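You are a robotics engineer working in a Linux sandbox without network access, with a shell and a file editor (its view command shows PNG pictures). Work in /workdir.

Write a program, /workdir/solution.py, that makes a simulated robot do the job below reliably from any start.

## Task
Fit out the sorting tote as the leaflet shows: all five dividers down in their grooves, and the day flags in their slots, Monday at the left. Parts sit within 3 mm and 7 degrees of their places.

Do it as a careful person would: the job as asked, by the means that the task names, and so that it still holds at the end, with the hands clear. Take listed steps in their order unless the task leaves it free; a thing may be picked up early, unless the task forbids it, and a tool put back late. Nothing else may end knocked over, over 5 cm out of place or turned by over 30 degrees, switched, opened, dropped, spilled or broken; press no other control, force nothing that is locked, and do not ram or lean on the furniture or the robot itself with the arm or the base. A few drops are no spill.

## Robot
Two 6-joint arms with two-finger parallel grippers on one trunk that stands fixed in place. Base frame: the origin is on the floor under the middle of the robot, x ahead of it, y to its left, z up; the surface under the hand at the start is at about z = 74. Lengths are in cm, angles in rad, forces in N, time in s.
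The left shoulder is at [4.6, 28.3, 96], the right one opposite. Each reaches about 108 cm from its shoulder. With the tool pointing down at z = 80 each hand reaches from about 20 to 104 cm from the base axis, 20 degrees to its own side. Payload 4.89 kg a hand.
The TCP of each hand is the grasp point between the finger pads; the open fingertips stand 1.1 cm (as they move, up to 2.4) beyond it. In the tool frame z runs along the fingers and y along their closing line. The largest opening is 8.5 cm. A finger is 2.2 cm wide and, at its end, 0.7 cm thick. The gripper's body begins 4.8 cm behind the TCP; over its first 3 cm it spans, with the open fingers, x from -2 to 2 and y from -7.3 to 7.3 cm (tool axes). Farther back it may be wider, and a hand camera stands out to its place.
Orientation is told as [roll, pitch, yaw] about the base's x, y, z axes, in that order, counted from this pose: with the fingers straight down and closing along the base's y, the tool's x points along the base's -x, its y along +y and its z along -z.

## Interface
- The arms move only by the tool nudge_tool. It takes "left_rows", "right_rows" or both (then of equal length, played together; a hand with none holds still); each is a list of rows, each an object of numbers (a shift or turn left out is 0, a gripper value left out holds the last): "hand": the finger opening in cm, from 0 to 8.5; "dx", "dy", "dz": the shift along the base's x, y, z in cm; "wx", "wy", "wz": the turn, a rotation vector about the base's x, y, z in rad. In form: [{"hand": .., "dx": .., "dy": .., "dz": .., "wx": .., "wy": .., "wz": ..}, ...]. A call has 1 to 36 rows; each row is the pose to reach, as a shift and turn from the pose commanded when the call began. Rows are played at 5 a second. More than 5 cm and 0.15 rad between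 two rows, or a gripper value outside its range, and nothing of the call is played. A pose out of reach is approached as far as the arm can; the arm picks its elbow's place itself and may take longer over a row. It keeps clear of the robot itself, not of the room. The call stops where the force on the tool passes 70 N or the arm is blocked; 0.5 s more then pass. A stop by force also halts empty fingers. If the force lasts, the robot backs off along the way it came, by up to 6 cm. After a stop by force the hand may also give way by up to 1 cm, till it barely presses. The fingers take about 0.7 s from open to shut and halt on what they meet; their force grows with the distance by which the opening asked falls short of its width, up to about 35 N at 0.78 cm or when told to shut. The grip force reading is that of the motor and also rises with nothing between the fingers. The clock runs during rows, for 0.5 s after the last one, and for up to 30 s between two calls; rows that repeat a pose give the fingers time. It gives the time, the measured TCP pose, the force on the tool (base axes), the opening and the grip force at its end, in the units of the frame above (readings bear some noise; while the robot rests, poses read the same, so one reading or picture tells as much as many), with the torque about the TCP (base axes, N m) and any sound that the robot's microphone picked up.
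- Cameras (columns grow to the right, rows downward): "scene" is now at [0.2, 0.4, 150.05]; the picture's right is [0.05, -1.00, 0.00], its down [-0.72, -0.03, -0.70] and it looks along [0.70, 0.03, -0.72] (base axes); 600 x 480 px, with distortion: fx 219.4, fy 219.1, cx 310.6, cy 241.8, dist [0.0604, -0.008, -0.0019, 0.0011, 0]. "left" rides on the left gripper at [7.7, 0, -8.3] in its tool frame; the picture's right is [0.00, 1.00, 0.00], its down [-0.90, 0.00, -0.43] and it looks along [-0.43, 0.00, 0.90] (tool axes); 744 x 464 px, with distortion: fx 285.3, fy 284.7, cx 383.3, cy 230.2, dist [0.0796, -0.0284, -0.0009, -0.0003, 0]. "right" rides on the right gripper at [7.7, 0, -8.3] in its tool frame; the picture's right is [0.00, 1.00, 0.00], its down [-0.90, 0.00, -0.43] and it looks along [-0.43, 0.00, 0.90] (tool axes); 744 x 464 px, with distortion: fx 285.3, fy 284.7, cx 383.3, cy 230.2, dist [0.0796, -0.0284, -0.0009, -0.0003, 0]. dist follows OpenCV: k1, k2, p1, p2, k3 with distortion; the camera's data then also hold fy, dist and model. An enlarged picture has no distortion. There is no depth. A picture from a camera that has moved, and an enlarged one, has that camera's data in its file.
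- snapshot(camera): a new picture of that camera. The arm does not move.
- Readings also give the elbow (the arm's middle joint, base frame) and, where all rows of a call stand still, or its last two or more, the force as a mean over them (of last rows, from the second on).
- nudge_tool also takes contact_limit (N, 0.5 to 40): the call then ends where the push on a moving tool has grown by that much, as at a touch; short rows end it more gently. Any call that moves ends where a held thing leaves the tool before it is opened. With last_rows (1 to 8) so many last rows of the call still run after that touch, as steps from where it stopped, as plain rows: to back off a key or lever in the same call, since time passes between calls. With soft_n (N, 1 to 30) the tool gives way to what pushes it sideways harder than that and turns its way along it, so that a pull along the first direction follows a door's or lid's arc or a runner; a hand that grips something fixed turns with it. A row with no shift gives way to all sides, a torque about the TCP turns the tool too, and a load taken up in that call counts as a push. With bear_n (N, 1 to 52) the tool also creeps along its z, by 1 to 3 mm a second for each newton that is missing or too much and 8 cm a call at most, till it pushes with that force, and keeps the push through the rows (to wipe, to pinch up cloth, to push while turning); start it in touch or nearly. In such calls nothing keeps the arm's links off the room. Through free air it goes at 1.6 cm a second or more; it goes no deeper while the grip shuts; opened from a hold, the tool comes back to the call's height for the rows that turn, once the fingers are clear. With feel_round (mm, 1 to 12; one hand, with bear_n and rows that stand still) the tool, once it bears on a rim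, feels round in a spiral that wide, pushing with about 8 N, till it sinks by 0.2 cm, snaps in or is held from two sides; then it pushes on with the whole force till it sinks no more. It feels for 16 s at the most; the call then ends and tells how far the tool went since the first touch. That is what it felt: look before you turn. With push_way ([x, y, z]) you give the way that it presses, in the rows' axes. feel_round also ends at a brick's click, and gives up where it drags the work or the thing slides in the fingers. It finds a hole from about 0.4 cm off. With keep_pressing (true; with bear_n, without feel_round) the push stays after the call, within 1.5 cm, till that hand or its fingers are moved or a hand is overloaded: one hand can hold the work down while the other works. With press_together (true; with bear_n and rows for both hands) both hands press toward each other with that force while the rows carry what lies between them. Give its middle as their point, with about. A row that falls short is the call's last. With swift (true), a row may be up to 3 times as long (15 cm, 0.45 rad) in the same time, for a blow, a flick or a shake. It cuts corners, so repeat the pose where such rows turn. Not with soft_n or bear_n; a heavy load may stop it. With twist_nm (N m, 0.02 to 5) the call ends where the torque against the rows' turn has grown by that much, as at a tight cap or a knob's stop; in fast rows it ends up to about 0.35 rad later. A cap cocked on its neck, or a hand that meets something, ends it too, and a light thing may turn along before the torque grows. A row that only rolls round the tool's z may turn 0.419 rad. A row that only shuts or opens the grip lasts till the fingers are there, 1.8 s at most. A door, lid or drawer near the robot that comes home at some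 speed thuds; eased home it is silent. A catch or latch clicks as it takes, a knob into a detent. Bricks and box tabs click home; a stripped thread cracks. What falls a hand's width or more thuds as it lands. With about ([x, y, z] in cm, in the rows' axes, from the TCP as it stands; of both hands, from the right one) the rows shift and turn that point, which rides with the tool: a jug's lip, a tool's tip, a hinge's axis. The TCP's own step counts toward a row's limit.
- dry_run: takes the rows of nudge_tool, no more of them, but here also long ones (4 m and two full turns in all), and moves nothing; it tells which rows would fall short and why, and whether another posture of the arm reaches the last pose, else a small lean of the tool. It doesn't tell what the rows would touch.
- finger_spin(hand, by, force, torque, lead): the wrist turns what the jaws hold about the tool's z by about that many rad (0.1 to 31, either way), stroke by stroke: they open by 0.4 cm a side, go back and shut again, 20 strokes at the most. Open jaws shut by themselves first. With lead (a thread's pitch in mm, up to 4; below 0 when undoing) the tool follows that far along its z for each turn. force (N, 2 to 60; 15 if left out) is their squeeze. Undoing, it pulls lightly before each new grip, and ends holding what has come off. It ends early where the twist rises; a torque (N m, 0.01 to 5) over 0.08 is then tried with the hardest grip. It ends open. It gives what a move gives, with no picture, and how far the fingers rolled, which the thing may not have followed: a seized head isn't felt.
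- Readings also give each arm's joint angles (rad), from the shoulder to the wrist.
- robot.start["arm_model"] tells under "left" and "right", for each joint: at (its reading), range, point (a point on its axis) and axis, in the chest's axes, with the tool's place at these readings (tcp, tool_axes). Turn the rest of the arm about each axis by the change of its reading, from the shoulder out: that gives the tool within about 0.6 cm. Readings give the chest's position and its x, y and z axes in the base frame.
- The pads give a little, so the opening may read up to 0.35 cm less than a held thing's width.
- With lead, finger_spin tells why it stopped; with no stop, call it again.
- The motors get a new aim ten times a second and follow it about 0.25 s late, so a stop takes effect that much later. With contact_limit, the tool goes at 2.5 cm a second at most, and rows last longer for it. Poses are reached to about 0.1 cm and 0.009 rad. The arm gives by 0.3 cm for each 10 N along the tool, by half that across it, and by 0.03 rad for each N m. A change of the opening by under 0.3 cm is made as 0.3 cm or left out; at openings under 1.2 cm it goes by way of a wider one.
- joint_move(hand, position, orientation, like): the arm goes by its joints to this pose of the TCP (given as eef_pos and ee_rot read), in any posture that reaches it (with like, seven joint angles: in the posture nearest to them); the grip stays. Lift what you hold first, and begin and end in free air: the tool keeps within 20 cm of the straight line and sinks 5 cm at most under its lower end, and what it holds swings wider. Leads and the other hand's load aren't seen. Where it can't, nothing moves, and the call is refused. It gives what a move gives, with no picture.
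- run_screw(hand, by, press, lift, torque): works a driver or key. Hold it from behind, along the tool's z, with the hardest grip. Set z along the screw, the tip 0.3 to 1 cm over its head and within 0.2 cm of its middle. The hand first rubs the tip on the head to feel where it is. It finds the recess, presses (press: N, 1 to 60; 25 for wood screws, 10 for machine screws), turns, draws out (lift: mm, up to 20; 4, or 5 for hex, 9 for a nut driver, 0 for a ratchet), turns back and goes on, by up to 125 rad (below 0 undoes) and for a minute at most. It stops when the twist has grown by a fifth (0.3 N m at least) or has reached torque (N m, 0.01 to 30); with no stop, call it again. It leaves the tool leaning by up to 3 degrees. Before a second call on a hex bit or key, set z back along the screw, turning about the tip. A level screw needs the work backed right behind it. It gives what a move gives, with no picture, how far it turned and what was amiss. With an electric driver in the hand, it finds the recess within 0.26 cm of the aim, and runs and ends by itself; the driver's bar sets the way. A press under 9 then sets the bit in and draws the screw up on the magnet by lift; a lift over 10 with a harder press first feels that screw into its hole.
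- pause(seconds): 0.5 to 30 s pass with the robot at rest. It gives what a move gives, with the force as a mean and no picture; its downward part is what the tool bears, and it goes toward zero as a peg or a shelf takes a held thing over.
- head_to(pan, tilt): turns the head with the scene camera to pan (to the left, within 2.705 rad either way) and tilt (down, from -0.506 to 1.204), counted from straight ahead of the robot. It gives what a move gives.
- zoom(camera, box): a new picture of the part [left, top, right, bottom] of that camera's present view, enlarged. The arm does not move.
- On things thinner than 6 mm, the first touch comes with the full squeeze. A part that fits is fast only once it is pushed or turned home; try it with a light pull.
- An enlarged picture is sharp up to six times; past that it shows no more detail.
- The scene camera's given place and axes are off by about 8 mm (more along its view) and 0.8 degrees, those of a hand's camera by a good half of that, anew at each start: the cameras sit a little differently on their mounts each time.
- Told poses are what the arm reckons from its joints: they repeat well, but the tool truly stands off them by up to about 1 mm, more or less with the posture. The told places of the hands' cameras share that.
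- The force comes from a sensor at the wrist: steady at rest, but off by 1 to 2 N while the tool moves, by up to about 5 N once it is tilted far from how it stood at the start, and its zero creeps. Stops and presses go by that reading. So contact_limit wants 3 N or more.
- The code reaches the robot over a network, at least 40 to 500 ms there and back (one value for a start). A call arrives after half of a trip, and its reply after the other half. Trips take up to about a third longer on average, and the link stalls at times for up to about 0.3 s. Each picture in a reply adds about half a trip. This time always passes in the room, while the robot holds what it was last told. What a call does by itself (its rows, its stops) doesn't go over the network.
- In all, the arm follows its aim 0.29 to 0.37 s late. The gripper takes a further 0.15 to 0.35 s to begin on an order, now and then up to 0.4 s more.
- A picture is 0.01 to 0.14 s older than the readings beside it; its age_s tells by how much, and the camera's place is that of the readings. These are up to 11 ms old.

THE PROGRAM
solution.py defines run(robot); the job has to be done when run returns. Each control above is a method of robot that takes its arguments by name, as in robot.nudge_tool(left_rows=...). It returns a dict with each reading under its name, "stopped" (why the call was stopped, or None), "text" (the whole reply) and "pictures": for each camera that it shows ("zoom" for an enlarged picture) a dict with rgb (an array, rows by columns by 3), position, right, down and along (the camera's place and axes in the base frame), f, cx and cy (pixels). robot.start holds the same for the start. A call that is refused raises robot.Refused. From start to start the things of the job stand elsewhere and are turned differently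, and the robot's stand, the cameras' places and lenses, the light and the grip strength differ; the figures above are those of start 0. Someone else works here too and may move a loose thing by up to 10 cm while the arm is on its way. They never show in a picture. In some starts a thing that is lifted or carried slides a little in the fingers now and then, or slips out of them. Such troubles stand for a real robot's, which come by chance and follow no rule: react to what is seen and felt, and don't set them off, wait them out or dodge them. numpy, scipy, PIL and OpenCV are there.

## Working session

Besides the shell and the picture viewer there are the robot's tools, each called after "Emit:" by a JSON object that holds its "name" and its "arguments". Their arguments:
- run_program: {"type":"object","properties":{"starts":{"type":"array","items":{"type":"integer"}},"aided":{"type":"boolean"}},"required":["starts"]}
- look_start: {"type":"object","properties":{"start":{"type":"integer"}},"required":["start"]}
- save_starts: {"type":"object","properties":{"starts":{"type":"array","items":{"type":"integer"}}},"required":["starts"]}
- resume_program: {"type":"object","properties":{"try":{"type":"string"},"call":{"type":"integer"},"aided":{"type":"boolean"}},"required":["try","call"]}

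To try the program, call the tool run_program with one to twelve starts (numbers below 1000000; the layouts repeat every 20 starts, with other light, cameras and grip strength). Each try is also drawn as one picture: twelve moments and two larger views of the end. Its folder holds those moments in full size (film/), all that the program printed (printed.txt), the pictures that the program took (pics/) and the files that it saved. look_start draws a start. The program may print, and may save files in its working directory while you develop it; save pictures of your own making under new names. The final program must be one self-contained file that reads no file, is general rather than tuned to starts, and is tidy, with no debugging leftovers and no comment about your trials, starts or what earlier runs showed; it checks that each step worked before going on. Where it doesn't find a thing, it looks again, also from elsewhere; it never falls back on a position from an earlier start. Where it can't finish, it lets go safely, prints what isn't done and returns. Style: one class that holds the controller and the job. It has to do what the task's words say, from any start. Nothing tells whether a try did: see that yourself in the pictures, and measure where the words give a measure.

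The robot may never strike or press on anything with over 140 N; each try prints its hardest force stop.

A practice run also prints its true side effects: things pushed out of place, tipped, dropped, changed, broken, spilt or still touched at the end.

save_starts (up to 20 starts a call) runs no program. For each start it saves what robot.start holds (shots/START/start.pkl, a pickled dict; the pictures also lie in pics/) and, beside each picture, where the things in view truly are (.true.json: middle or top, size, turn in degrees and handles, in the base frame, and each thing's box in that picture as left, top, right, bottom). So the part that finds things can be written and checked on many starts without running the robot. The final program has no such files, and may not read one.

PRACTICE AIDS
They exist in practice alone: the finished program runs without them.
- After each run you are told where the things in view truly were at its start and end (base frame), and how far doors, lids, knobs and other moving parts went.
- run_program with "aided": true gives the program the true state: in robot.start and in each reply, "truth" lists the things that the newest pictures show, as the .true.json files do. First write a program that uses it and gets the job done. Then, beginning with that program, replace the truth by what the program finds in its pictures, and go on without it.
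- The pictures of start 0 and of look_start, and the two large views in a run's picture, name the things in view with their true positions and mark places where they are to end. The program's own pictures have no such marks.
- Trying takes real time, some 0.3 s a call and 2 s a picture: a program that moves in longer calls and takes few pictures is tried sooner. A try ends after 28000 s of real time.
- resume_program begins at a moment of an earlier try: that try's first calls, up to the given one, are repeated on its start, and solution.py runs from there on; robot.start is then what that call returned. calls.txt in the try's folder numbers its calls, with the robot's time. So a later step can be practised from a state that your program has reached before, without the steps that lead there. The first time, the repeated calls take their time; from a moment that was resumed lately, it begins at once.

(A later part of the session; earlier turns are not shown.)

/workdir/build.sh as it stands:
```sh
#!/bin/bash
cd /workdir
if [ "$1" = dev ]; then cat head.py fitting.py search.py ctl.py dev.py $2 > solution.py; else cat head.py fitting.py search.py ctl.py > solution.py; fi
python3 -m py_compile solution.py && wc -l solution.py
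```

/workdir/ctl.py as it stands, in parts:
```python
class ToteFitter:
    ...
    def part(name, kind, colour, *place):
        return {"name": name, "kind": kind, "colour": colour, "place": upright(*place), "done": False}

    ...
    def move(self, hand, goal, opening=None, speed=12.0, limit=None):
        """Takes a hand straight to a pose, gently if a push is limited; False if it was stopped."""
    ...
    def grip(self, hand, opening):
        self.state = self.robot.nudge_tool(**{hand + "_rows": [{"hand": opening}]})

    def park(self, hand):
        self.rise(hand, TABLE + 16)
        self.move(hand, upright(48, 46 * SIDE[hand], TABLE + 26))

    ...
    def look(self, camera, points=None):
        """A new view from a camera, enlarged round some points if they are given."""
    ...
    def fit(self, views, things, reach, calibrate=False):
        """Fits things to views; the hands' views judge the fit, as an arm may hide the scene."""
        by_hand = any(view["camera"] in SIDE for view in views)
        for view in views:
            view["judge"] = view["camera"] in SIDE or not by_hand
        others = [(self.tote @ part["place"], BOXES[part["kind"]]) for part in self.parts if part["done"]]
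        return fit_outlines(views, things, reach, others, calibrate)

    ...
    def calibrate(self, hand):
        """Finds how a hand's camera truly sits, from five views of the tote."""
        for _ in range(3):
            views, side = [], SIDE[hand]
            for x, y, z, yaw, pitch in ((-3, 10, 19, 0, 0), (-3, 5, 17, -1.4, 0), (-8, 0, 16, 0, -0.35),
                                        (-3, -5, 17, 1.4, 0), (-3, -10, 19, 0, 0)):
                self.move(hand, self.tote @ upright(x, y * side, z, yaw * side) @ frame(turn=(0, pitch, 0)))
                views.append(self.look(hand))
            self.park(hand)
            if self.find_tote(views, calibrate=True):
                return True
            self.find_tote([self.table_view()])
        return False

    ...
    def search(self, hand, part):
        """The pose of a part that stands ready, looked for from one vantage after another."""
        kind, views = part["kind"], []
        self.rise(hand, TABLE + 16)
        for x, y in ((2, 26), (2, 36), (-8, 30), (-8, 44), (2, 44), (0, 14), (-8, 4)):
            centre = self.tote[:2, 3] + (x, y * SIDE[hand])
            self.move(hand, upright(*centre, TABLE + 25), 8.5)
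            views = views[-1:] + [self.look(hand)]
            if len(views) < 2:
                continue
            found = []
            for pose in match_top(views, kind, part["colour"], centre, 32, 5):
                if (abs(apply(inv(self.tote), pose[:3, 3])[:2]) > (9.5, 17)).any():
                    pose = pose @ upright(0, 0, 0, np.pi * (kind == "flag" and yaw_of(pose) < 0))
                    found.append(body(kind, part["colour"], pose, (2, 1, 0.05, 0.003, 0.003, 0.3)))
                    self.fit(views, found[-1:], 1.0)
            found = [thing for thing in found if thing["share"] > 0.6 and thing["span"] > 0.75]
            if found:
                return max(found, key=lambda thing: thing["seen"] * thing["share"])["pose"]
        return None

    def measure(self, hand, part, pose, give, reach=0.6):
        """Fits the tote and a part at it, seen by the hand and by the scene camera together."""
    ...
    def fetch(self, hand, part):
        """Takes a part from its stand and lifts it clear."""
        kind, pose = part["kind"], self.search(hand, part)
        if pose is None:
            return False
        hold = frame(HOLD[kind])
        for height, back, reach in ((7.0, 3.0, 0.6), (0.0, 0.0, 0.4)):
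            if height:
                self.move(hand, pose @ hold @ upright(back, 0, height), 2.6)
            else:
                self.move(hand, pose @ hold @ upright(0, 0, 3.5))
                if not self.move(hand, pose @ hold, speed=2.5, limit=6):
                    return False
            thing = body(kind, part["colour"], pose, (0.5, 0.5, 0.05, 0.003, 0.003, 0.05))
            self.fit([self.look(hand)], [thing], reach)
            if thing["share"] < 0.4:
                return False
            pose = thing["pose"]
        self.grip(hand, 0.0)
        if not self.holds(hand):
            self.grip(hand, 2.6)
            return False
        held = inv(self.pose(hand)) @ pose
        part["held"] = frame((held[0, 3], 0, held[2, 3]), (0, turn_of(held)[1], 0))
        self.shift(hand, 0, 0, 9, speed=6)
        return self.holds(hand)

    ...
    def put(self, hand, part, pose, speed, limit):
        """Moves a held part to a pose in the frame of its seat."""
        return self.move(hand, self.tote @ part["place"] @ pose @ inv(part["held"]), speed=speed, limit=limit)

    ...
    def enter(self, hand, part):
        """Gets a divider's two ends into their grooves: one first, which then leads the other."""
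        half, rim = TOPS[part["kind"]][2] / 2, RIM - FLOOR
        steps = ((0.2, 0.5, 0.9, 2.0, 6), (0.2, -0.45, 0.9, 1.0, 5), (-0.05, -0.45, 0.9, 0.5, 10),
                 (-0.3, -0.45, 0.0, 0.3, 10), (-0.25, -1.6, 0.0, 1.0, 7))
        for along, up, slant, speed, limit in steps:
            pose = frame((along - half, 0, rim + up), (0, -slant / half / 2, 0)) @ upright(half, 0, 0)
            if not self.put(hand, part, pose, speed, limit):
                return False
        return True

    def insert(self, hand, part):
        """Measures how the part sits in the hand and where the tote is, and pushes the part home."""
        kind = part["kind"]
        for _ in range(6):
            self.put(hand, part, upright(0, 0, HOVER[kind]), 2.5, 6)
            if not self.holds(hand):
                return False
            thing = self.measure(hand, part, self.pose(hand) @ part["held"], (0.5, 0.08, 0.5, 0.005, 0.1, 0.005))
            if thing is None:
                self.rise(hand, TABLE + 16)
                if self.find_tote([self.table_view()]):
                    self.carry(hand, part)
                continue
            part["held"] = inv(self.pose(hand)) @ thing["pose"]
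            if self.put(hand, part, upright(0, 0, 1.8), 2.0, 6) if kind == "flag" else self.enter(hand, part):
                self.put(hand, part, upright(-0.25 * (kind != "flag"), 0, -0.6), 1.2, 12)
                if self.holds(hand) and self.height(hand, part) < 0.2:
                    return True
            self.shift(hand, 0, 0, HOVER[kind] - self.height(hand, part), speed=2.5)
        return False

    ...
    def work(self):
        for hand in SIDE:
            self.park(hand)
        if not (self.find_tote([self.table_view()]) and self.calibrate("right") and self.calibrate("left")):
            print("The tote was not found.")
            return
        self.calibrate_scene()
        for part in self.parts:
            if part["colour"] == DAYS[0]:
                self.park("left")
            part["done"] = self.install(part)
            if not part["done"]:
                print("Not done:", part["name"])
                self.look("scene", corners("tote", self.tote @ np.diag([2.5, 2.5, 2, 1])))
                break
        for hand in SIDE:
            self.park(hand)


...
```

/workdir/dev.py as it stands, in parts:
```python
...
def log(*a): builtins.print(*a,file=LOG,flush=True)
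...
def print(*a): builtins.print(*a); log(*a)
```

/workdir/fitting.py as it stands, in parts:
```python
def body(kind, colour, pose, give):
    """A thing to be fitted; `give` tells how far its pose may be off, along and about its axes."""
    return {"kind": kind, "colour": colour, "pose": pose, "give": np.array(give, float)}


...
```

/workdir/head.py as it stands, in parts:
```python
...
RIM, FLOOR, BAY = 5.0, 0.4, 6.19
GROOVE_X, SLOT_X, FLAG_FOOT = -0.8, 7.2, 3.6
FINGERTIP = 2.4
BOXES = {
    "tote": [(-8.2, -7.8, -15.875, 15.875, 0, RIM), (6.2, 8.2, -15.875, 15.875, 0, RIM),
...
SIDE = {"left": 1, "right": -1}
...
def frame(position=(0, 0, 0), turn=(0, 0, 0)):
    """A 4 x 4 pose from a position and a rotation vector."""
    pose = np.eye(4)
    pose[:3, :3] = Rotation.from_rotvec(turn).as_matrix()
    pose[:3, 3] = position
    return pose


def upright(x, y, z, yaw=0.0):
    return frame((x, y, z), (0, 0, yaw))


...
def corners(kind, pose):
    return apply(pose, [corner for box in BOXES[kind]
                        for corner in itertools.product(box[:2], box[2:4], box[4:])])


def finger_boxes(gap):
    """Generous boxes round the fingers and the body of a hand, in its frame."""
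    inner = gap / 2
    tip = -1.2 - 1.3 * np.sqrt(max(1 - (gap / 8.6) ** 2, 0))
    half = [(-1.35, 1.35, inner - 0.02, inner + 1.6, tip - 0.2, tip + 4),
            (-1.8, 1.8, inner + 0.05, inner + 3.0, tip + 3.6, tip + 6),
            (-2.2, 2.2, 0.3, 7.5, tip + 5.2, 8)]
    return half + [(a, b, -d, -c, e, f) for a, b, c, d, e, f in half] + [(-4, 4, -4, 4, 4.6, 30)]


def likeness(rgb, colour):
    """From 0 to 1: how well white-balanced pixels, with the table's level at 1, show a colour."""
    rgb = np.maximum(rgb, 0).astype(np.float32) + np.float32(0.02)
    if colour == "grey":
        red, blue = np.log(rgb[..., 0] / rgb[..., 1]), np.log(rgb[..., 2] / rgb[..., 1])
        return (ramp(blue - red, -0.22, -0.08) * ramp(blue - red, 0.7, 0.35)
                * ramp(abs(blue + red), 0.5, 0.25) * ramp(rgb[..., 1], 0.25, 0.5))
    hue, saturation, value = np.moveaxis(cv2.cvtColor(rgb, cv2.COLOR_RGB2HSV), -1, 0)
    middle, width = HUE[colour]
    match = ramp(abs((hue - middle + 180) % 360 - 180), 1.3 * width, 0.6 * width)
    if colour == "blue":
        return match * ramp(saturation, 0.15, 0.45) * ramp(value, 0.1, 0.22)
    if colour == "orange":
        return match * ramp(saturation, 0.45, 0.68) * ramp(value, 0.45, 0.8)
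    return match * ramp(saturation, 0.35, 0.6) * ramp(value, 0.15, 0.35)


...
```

View /workdir/v/m.jpg

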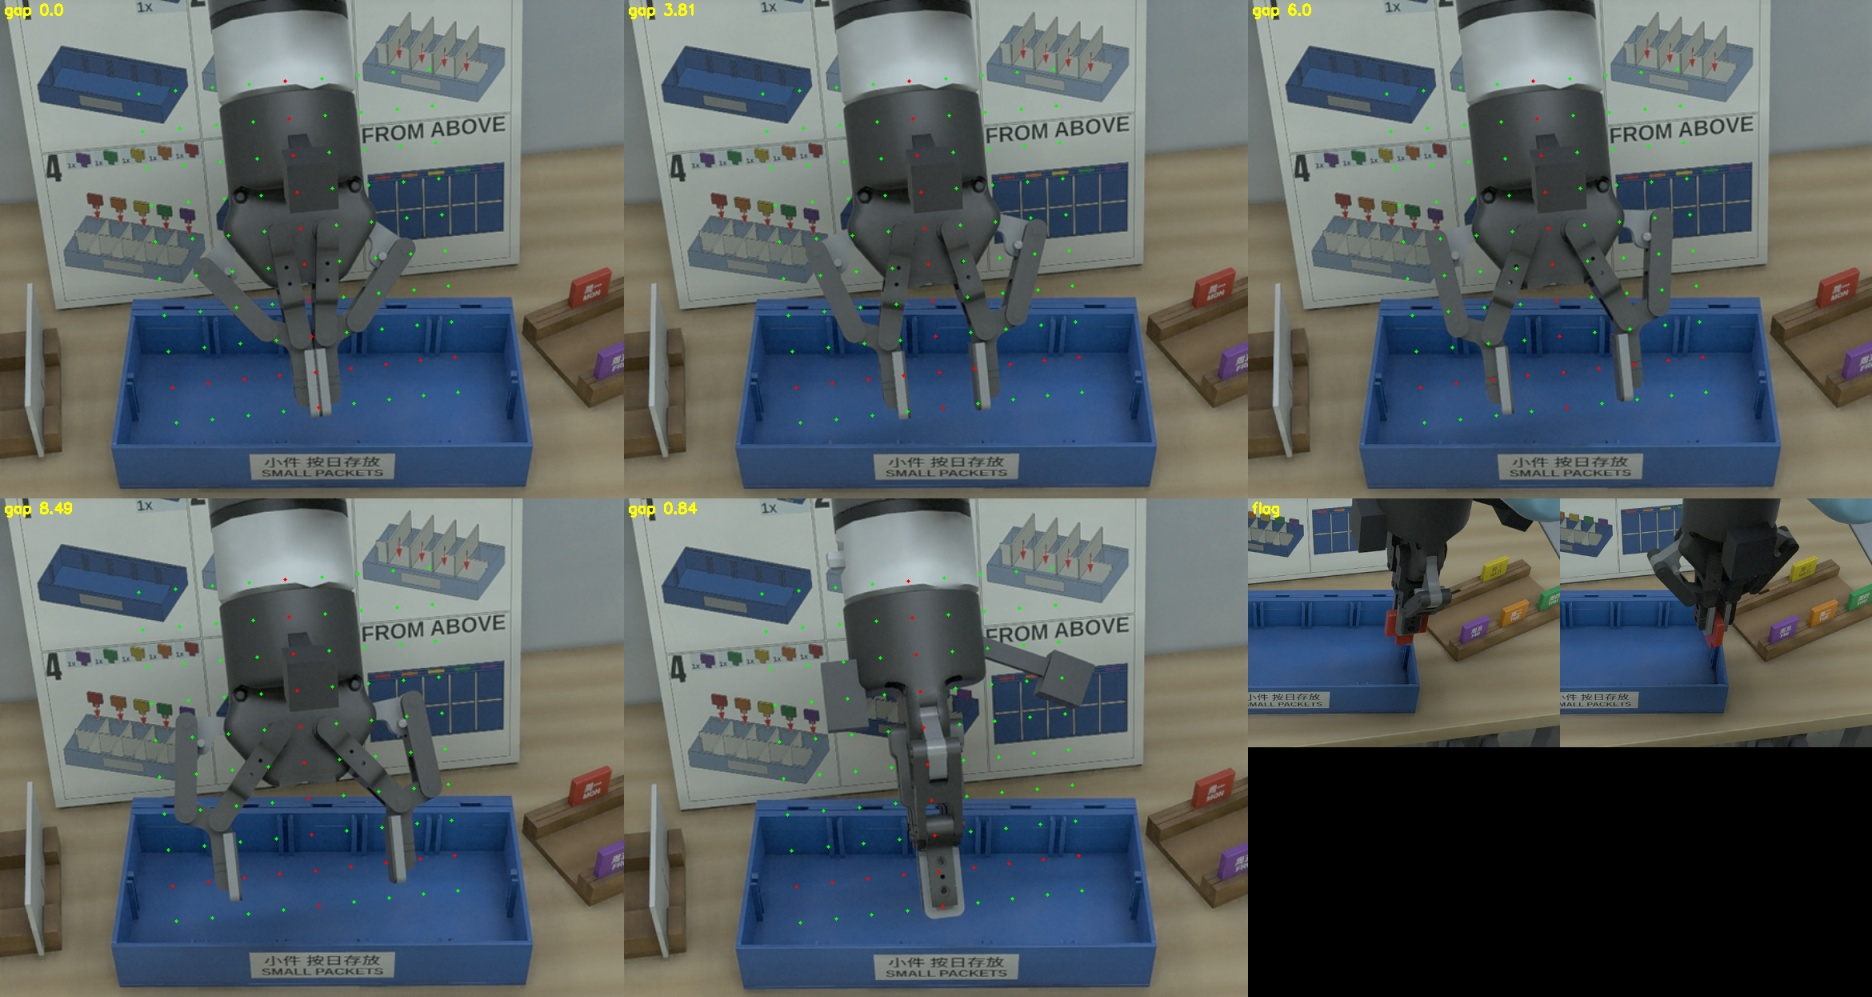

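```bash
cd /workdir && cat > tq.py <<'EOF'
import re,sys,os
for run in sys.argv[1:]:
    f=run+'/log.txt' if os.path.exists(run+'/log.txt') else run+'/printed.txt'
    L=open(f).read().split('\n'); 
    for i,l in enumerate(L):
        if l.startswith('> enter long'):
            rows=[x for x in L[max(0,i-30):i] if x.startswith('  #')][-6:]
            print(run[5:],l[:32],' '.join('%.2f/%.1f'%(eval(re.search(r' T(\[.*?\])',x)[1])[0],eval(re.search(r' F(\[.*?\])',x)[1])[2]) for x in rows))
EOF
python3 tq.py runs/007_start* runs/006*; grep -A28 "> carry long" runs/007_start6/printed.txt | cut -c1-230
```

```text
007_start1 > enter long divider = True held 0.10/0.2 -0.03/-0.1 0.03/0.7 0.09/-0.3 0.04/0.0 -0.02/0.0
007_start10 > enter long divider = True held 0.06/0.1 0.12/-0.1 0.09/-0.3 0.12/-0.5 0.04/-0.1 0.07/-0.4
007_start11 > enter long divider = True held 0.06/-0.3 -0.01/-0.3 0.06/0.3 0.11/0.3 -0.01/-0.1 0.01/-0.1
007_start12 > enter long divider = True held -0.03/-0.3 -0.06/-0.6 -0.10/0.1 -0.05/-0.2 -0.07/0.4 -0.08/0.2
007_start3 > enter long divider = True held -0.02/-0.3 0.03/-0.4 0.01/-0.6 0.01/-0.4 -0.10/-0.2 -0.06/-0.5
007_start4 > enter long divider = True held 0.00/0.1 -0.08/-0.3 -0.03/-0.2 -0.03/-0.3 -0.65/3.0 -0.57/3.6
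007_start4 > enter long divider = True held -0.04/-0.4 -0.04/-0.1 -0.13/-0.4 -0.03/-0.6 -0.57/3.0 -0.54/2.9
007_start4 > enter long divider = True held 0.01/-1.0 -0.06/-0.9 0.05/-0.3 0.02/-0.4 -0.52/3.0 -0.43/3.3
007_start4 > enter long divider = True held 0.02/-0.8 -0.06/-0.4 0.04/-1.0 0.06/-0.9 -0.42/2.0 -0.35/2.1
007_start4 > enter long divider = True held -0.04/-0.8 -0.02/-0.2 -0.03/-0.3 0.08/-0.7 -0.31/1.9 -0.34/2.2
007_start4 > enter long divider = False hel 0.03/-0.9 -0.09/-0.3 -0.02/-0.3 0.01/-0.7 -0.63/4.3 -0.18/0.6
007_start5 > enter long divider = True held 0.04/-0.4 0.02/0.1 0.24/0.6 0.14/0.0 0.04/-0.5 0.01/0.6
007_start6 > enter long divider = True held -0.03/0.2 -0.08/0.7 0.01/0.5 -0.11/0.0 -0.11/1.0 0.01/0.4
007_start7 > enter long divider = True held 0.00/0.4 -0.04/-0.8 0.06/-0.5 0.03/-0.3 -0.03/-0.2 0.04/-0.6
007_start8 > enter long divider = True held -0.02/-0.6 -0.06/-0.7 -0.01/-0.5 -0.03/0.1 -0.25/1.1 0.00/-0.4
007_start9 > enter long divider = True held 0.01/-0.3 -0.01/-0.6 -0.03/0.1 0.04/-0.4 -0.04/-0.3 -0.06/-0.4
006_start0 > enter long divider = True held -0.04/0.2 -0.03/-0.2 0.01/-0.3 0.04/-0.3 -0.05/-0.1 -0.07/-0.2
006_start1 > enter long divider = True held 0.09/0.5 0.02/0.3 0.01/0.1 0.08/0.2 0.07/0.1 0.02/0.2
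> carry long divider = True held [-0.01 0.00 -5.80 | 0.000 0.002 0.000]
  #41 t100.4 l n8 d(0.02,0.01,-3.39)  cl6 -> [67.53, -11.26, 86.18] [-0.002, -0.004, -1.721] F[0.4, 0.2, 0.2] T[-0.03, 0.05, 0.01] gap0.39  
    TRUE long divider [67.5, -11.2, 83.4] yaw -99.0 tilt 0 [80.4, 86.4] was [67.5, -11.2, 86.8] -99.0
   rel [0.05 -0.01 5.99 | -0.002 -0.002 -0.002] want [0.00 0.00 6.00 | 0.000 0.000 0.000]
 fit9 [16, 17, 18] tote blue [68.29 -11.44 73.99 | -0.000 -0.000 -0.147] d[-0.02 -0.10 -0.01 | -0.000 -0.000 0.000] seen 150 share 1.00 span 0.7 sp [0.032 0.055 0.021 0.    0.    0.001]
 fit9 [16, 17, 18] long grey [67.51 -11.33 80.42 | -0.001 -0.000 -1.722] d[0.06 0.00 0.04 | 0.001 0.002 -0.001] seen 217 share 0.97 span 1.0 sp [0.054 0.03  0.024 0.001 0.001 0.001]
> measure long divider = obj held [-0.01 0.00 -5.80 | 0.000 0.002 0.000]
  #45 t103.4 l n3 d(-0.02,-0.05,-0.50)  cl6 -> [67.54, -11.24, 85.67] [-0.002, -0.031, -1.721] F[0.4, 0.5, 0.7] T[-0.08, 0.06, 0.0] gap0.39  
    TRUE long divider [67.5, -11.3, 82.9] yaw -99.0 tilt 2 [79.5, 86.3] was [67.5, -11.2, 83.4] -99.0
   rel [0.14 0.02 5.53 | -0.001 -0.027 -0.004] want [0.19 0.00 5.55 | 0.000 -0.029 0.000]
  #46 t105.5 l n6 d(0.00,-0.00,-0.95)  cl5 -> [67.54, -11.28, 84.72] [-0.002, -0.031, -1.721] F[-0.1, -0.1, 0.5] T[0.01, 0.04, 0.05] gap0.39  
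    TRUE long divider [67.5, -11.3, 82.0] yaw -99.0 tilt 2 [78.5, 85.4] was [67.5, -11.3, 82.9] -99.0
   rel [0.18 0.02 4.58 | -0.001 -0.027 -0.004] want [0.19 0.00 4.60 | 0.000 -0.029 0.000]
  #47 t107.2 l n4 d(0.04,0.25,-0.00)  cl10 -> [67.59, -11.06, 84.7] [-0.002, -0.031, -1.721] F[-0.5, 0.9, 0.0] T[-0.11, -0.04, 0.03] gap0.39  
   rel [-0.04 0.04 4.56 | -0.001 -0.027 -0.004] want [-0.06 0.00 4.60 | 0.000 -0.029 0.000]
  #48 t109.9 l n9 d(0.01,0.07,-0.45)  cl10 -> [67.59, -10.97, 84.31] [-0.002, -0.01, -1.721] F[0.0, -0.9, 1.0] T[-0.11, 0.05, 0.01] gap0.39  
    TRUE long divider [67.6, -10.9, 81.6] yaw -99.0 tilt 0 [78.5, 84.7] was [67.5, -11.3, 82.0] -99.0
   rel [-0.25 0.03 4.16 | -0.001 -0.006 -0.004] want [-0.30 0.00 4.15 | 0.000 0.000 0.000]
  #49 t112.2 l n7 d(-0.01,-0.05,-1.15)  cl7 -> [67.56, -10.95, 83.12] [-0.002, -0.008, -1.721] F[-0.1, -0.1, 0.4] T[0.01, -0.02, 0.01] gap0.39  
    TRUE long divider [67.6, -10.9, 80.4] yaw -99.0 tilt 0 [77.3, 83.4] was [67.6, -10.9, 81.6] -99.0
   rel [-0.28 -0.01 2.97 | -0.001 -0.004 -0.004] want [-0.25 0.00 3.00 | 0.000 0.000 0.000]
> enter long divider = True held [0.05 0.00 -5.76 | 0.001 0.004 -0.001]
  #50 t116.6 l n17 d(0.00,-0.00,-3.60)  cl12 -> [67.61, -11.0, 80.17] [-0.002, -0.005, -1.721] F[0.3, 0.2, 1.8] T[0.05, 0.05, 0.01] gap0.39 STOP stopped in row 17 (left hand): the force on the tool changed by as much as was asked;
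    TRUE long divider [67.6, -11.0, 77.4] yaw -99.0 tilt 0 [74.4, 80.4] was [67.6, -10.9, 80.4] -99.0
   rel [-0.26 0.05 0.02 | -0.001 -0.001 -0.004] want [-0.25 0.00 -0.60 | 0.000 0.000 0.000]
> insert long divider = True held [0.05 0.00 -5.76 | 0.001 0.004 -0.001]
  #51 t118.1 l n1 d(0.00,0.00,0.00) 2.2 cl -> [67.61, -11.0, 80.17] [-0.002, -0.005, -1.721] F[0.1, -0.1, 1.3] T[0.0, 0.04, 0.01] gap2.19  
  #52 t120.0 l n5 d(0.00,0.00,9.00)  cl -> [67.56, -11.01, 89.18] [-0.002, -0.005, -1.721] F[-0.5, 0.1, -0.3] T[-0.02, -0.06, -0.01] gap2.19  
 fit10 [19, 20] tote blue [68.34 -11.24 73.99 | -0.000 -0.000 -0.151] d[0.02 0.20 0.01 | 0.000 0.000 -0.003] seen 88 share 1.00 span 1.0 sp [0.033 0.043 0.021 0.    0.    0.001]
```

```bash
cd /workdir && python3 - <<'EOF'
s=open('head.py').read()
a=s.index('def finger_boxes'); b=s.index('def likeness')
s=s[:a]+'''def fingertip(gap):
    """How far the fingertips stand beyond the TCP."""
    return 1.1 + 1.3 * np.sqrt(max(1 - (gap / 8.55) ** 2, 0))


def hand_boxes(gap):
    """Boxes round the fingers, the body and the camera of a hand, in its frame."""
    inner, tip = gap / 2, -fingertip(gap)
    half = [(-1.2, 1.2, inner - 0.02, inner + 0.75, tip - 0.05, tip + 4),
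            (-0.85, 0.85, inner + 0.6, inner + 1.4, tip + 0.4, tip + 4.2),
            (-2.05, 2.05, 0.3, inner + 1.8, tip + 3.7, 8), (-1.45, 1.45, inner, inner + 3.2, tip + 3.9, 8),
            (-1.45, 1.45, 0, 7.3, tip + 6.5, 9)]
    return half + [(a, b, -d, -c, e, f) for a, b, c, d, e, f in half] + [
        (-3.9, 3.9, -4.2, 4.2, 7.8, 30), (-9.7, 6.2, -2.6, 2.6, 6.3, 12)]


'''+s[b:]
s=s.replace('FINGERTIP = 2.4\n','')
open('head.py','w').write(s)
s=open('ctl.py').read()
s=s.replace('finger_boxes','hand_boxes')
s=s.replace('((2, 26), (2, 36), (-8, 30), (-8, 44), (2, 44), (0, 14), (-8, 4))','((-4, 26), (-4, 36), (4, 30), (4, 44), (-10, 44), (0, 14), (-8, 4))')
s=s.replace('''                    found.append(body(kind, part["colour"], pose, (2, 1, 0.05, 0.003, 0.003, 0.3)))
                    self.fit(views, found[-1:], 1.0)
            found = [thing for thing in found if thing["share"] > 0.6 and thing["span"] > 0.75]
''','''                    for along in (-BAY, 0, BAY) if kind == "long" else (0,):
                        found.append(body(kind, part["colour"], pose @ upright(along, 0, 0),
                                          (2, 1, 0.05, 0.003, 0.003, 0.3)))
                        self.fit(views, found[-1:], 1.0)
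            found = [thing for thing in found
                     if thing["share"] > 0.6 and thing["span"] > (0.95 if kind == "long" else 0.75)]
''')
a=s.index('        for height, back, reach in ((7.0'); b=s.index('        self.grip(hand, 0.0)')
s=s[:a]+'''        self.move(hand, pose @ hold @ upright(3, 0, 7), 2.6)
        thing = body(kind, part["colour"], pose, (0.5, 0.5, 0.05, 0.003, 0.003, 0.05))
        self.fit([self.look(hand)], [thing], 0.6)
        pose = thing["pose"]
        if not (thing["share"] > 0.5 and self.move(hand, pose @ hold @ upright(0, 0, 3.5))
                and self.move(hand, pose @ hold, speed=2.5, limit=6)):
            return False
'''+s[b:]
s=s.replace('''            if not self.put(hand, part, pose, speed, limit):
                return False
        return True
''','''            if not self.put(hand, part, pose, speed, limit) or (
                    slant == 0 and norm(self.state[hand + "_ft_torque"]) > 0.4):
                return False
        return True
''')
s=s.replace('''            thing = self.measure(hand, part, self.pose(hand) @ part["held"], (0.5, 0.08, 0.5, 0.005, 0.1, 0.005))
''','''            give = (0.08, 0.05, 0.5, 0.005, 0.02, 0.005) if kind == "flag" else (0.5, 0.08, 0.5, 0.005, 0.1, 0.005)
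            thing = self.measure(hand, part, self.pose(hand) @ part["held"], give)
''')
s=s.replace('''        for _ in range(3):
            if self.fetch(hand, part):''','''        for _ in range(2):
            if self.fetch(hand, part):''')
s=s.replace('''                self.look("scene", corners("tote", self.tote @ np.diag([2.5, 2.5, 2, 1])))
''','''                [self.park(hand) for hand in SIDE]
                self.look("scene", corners("tote", self.tote @ np.diag([2.5, 2.8, 2, 1])))
''')
open('ctl.py','w').write(s)
EOF
./build.sh dev
```

```text
693 solution.py
```

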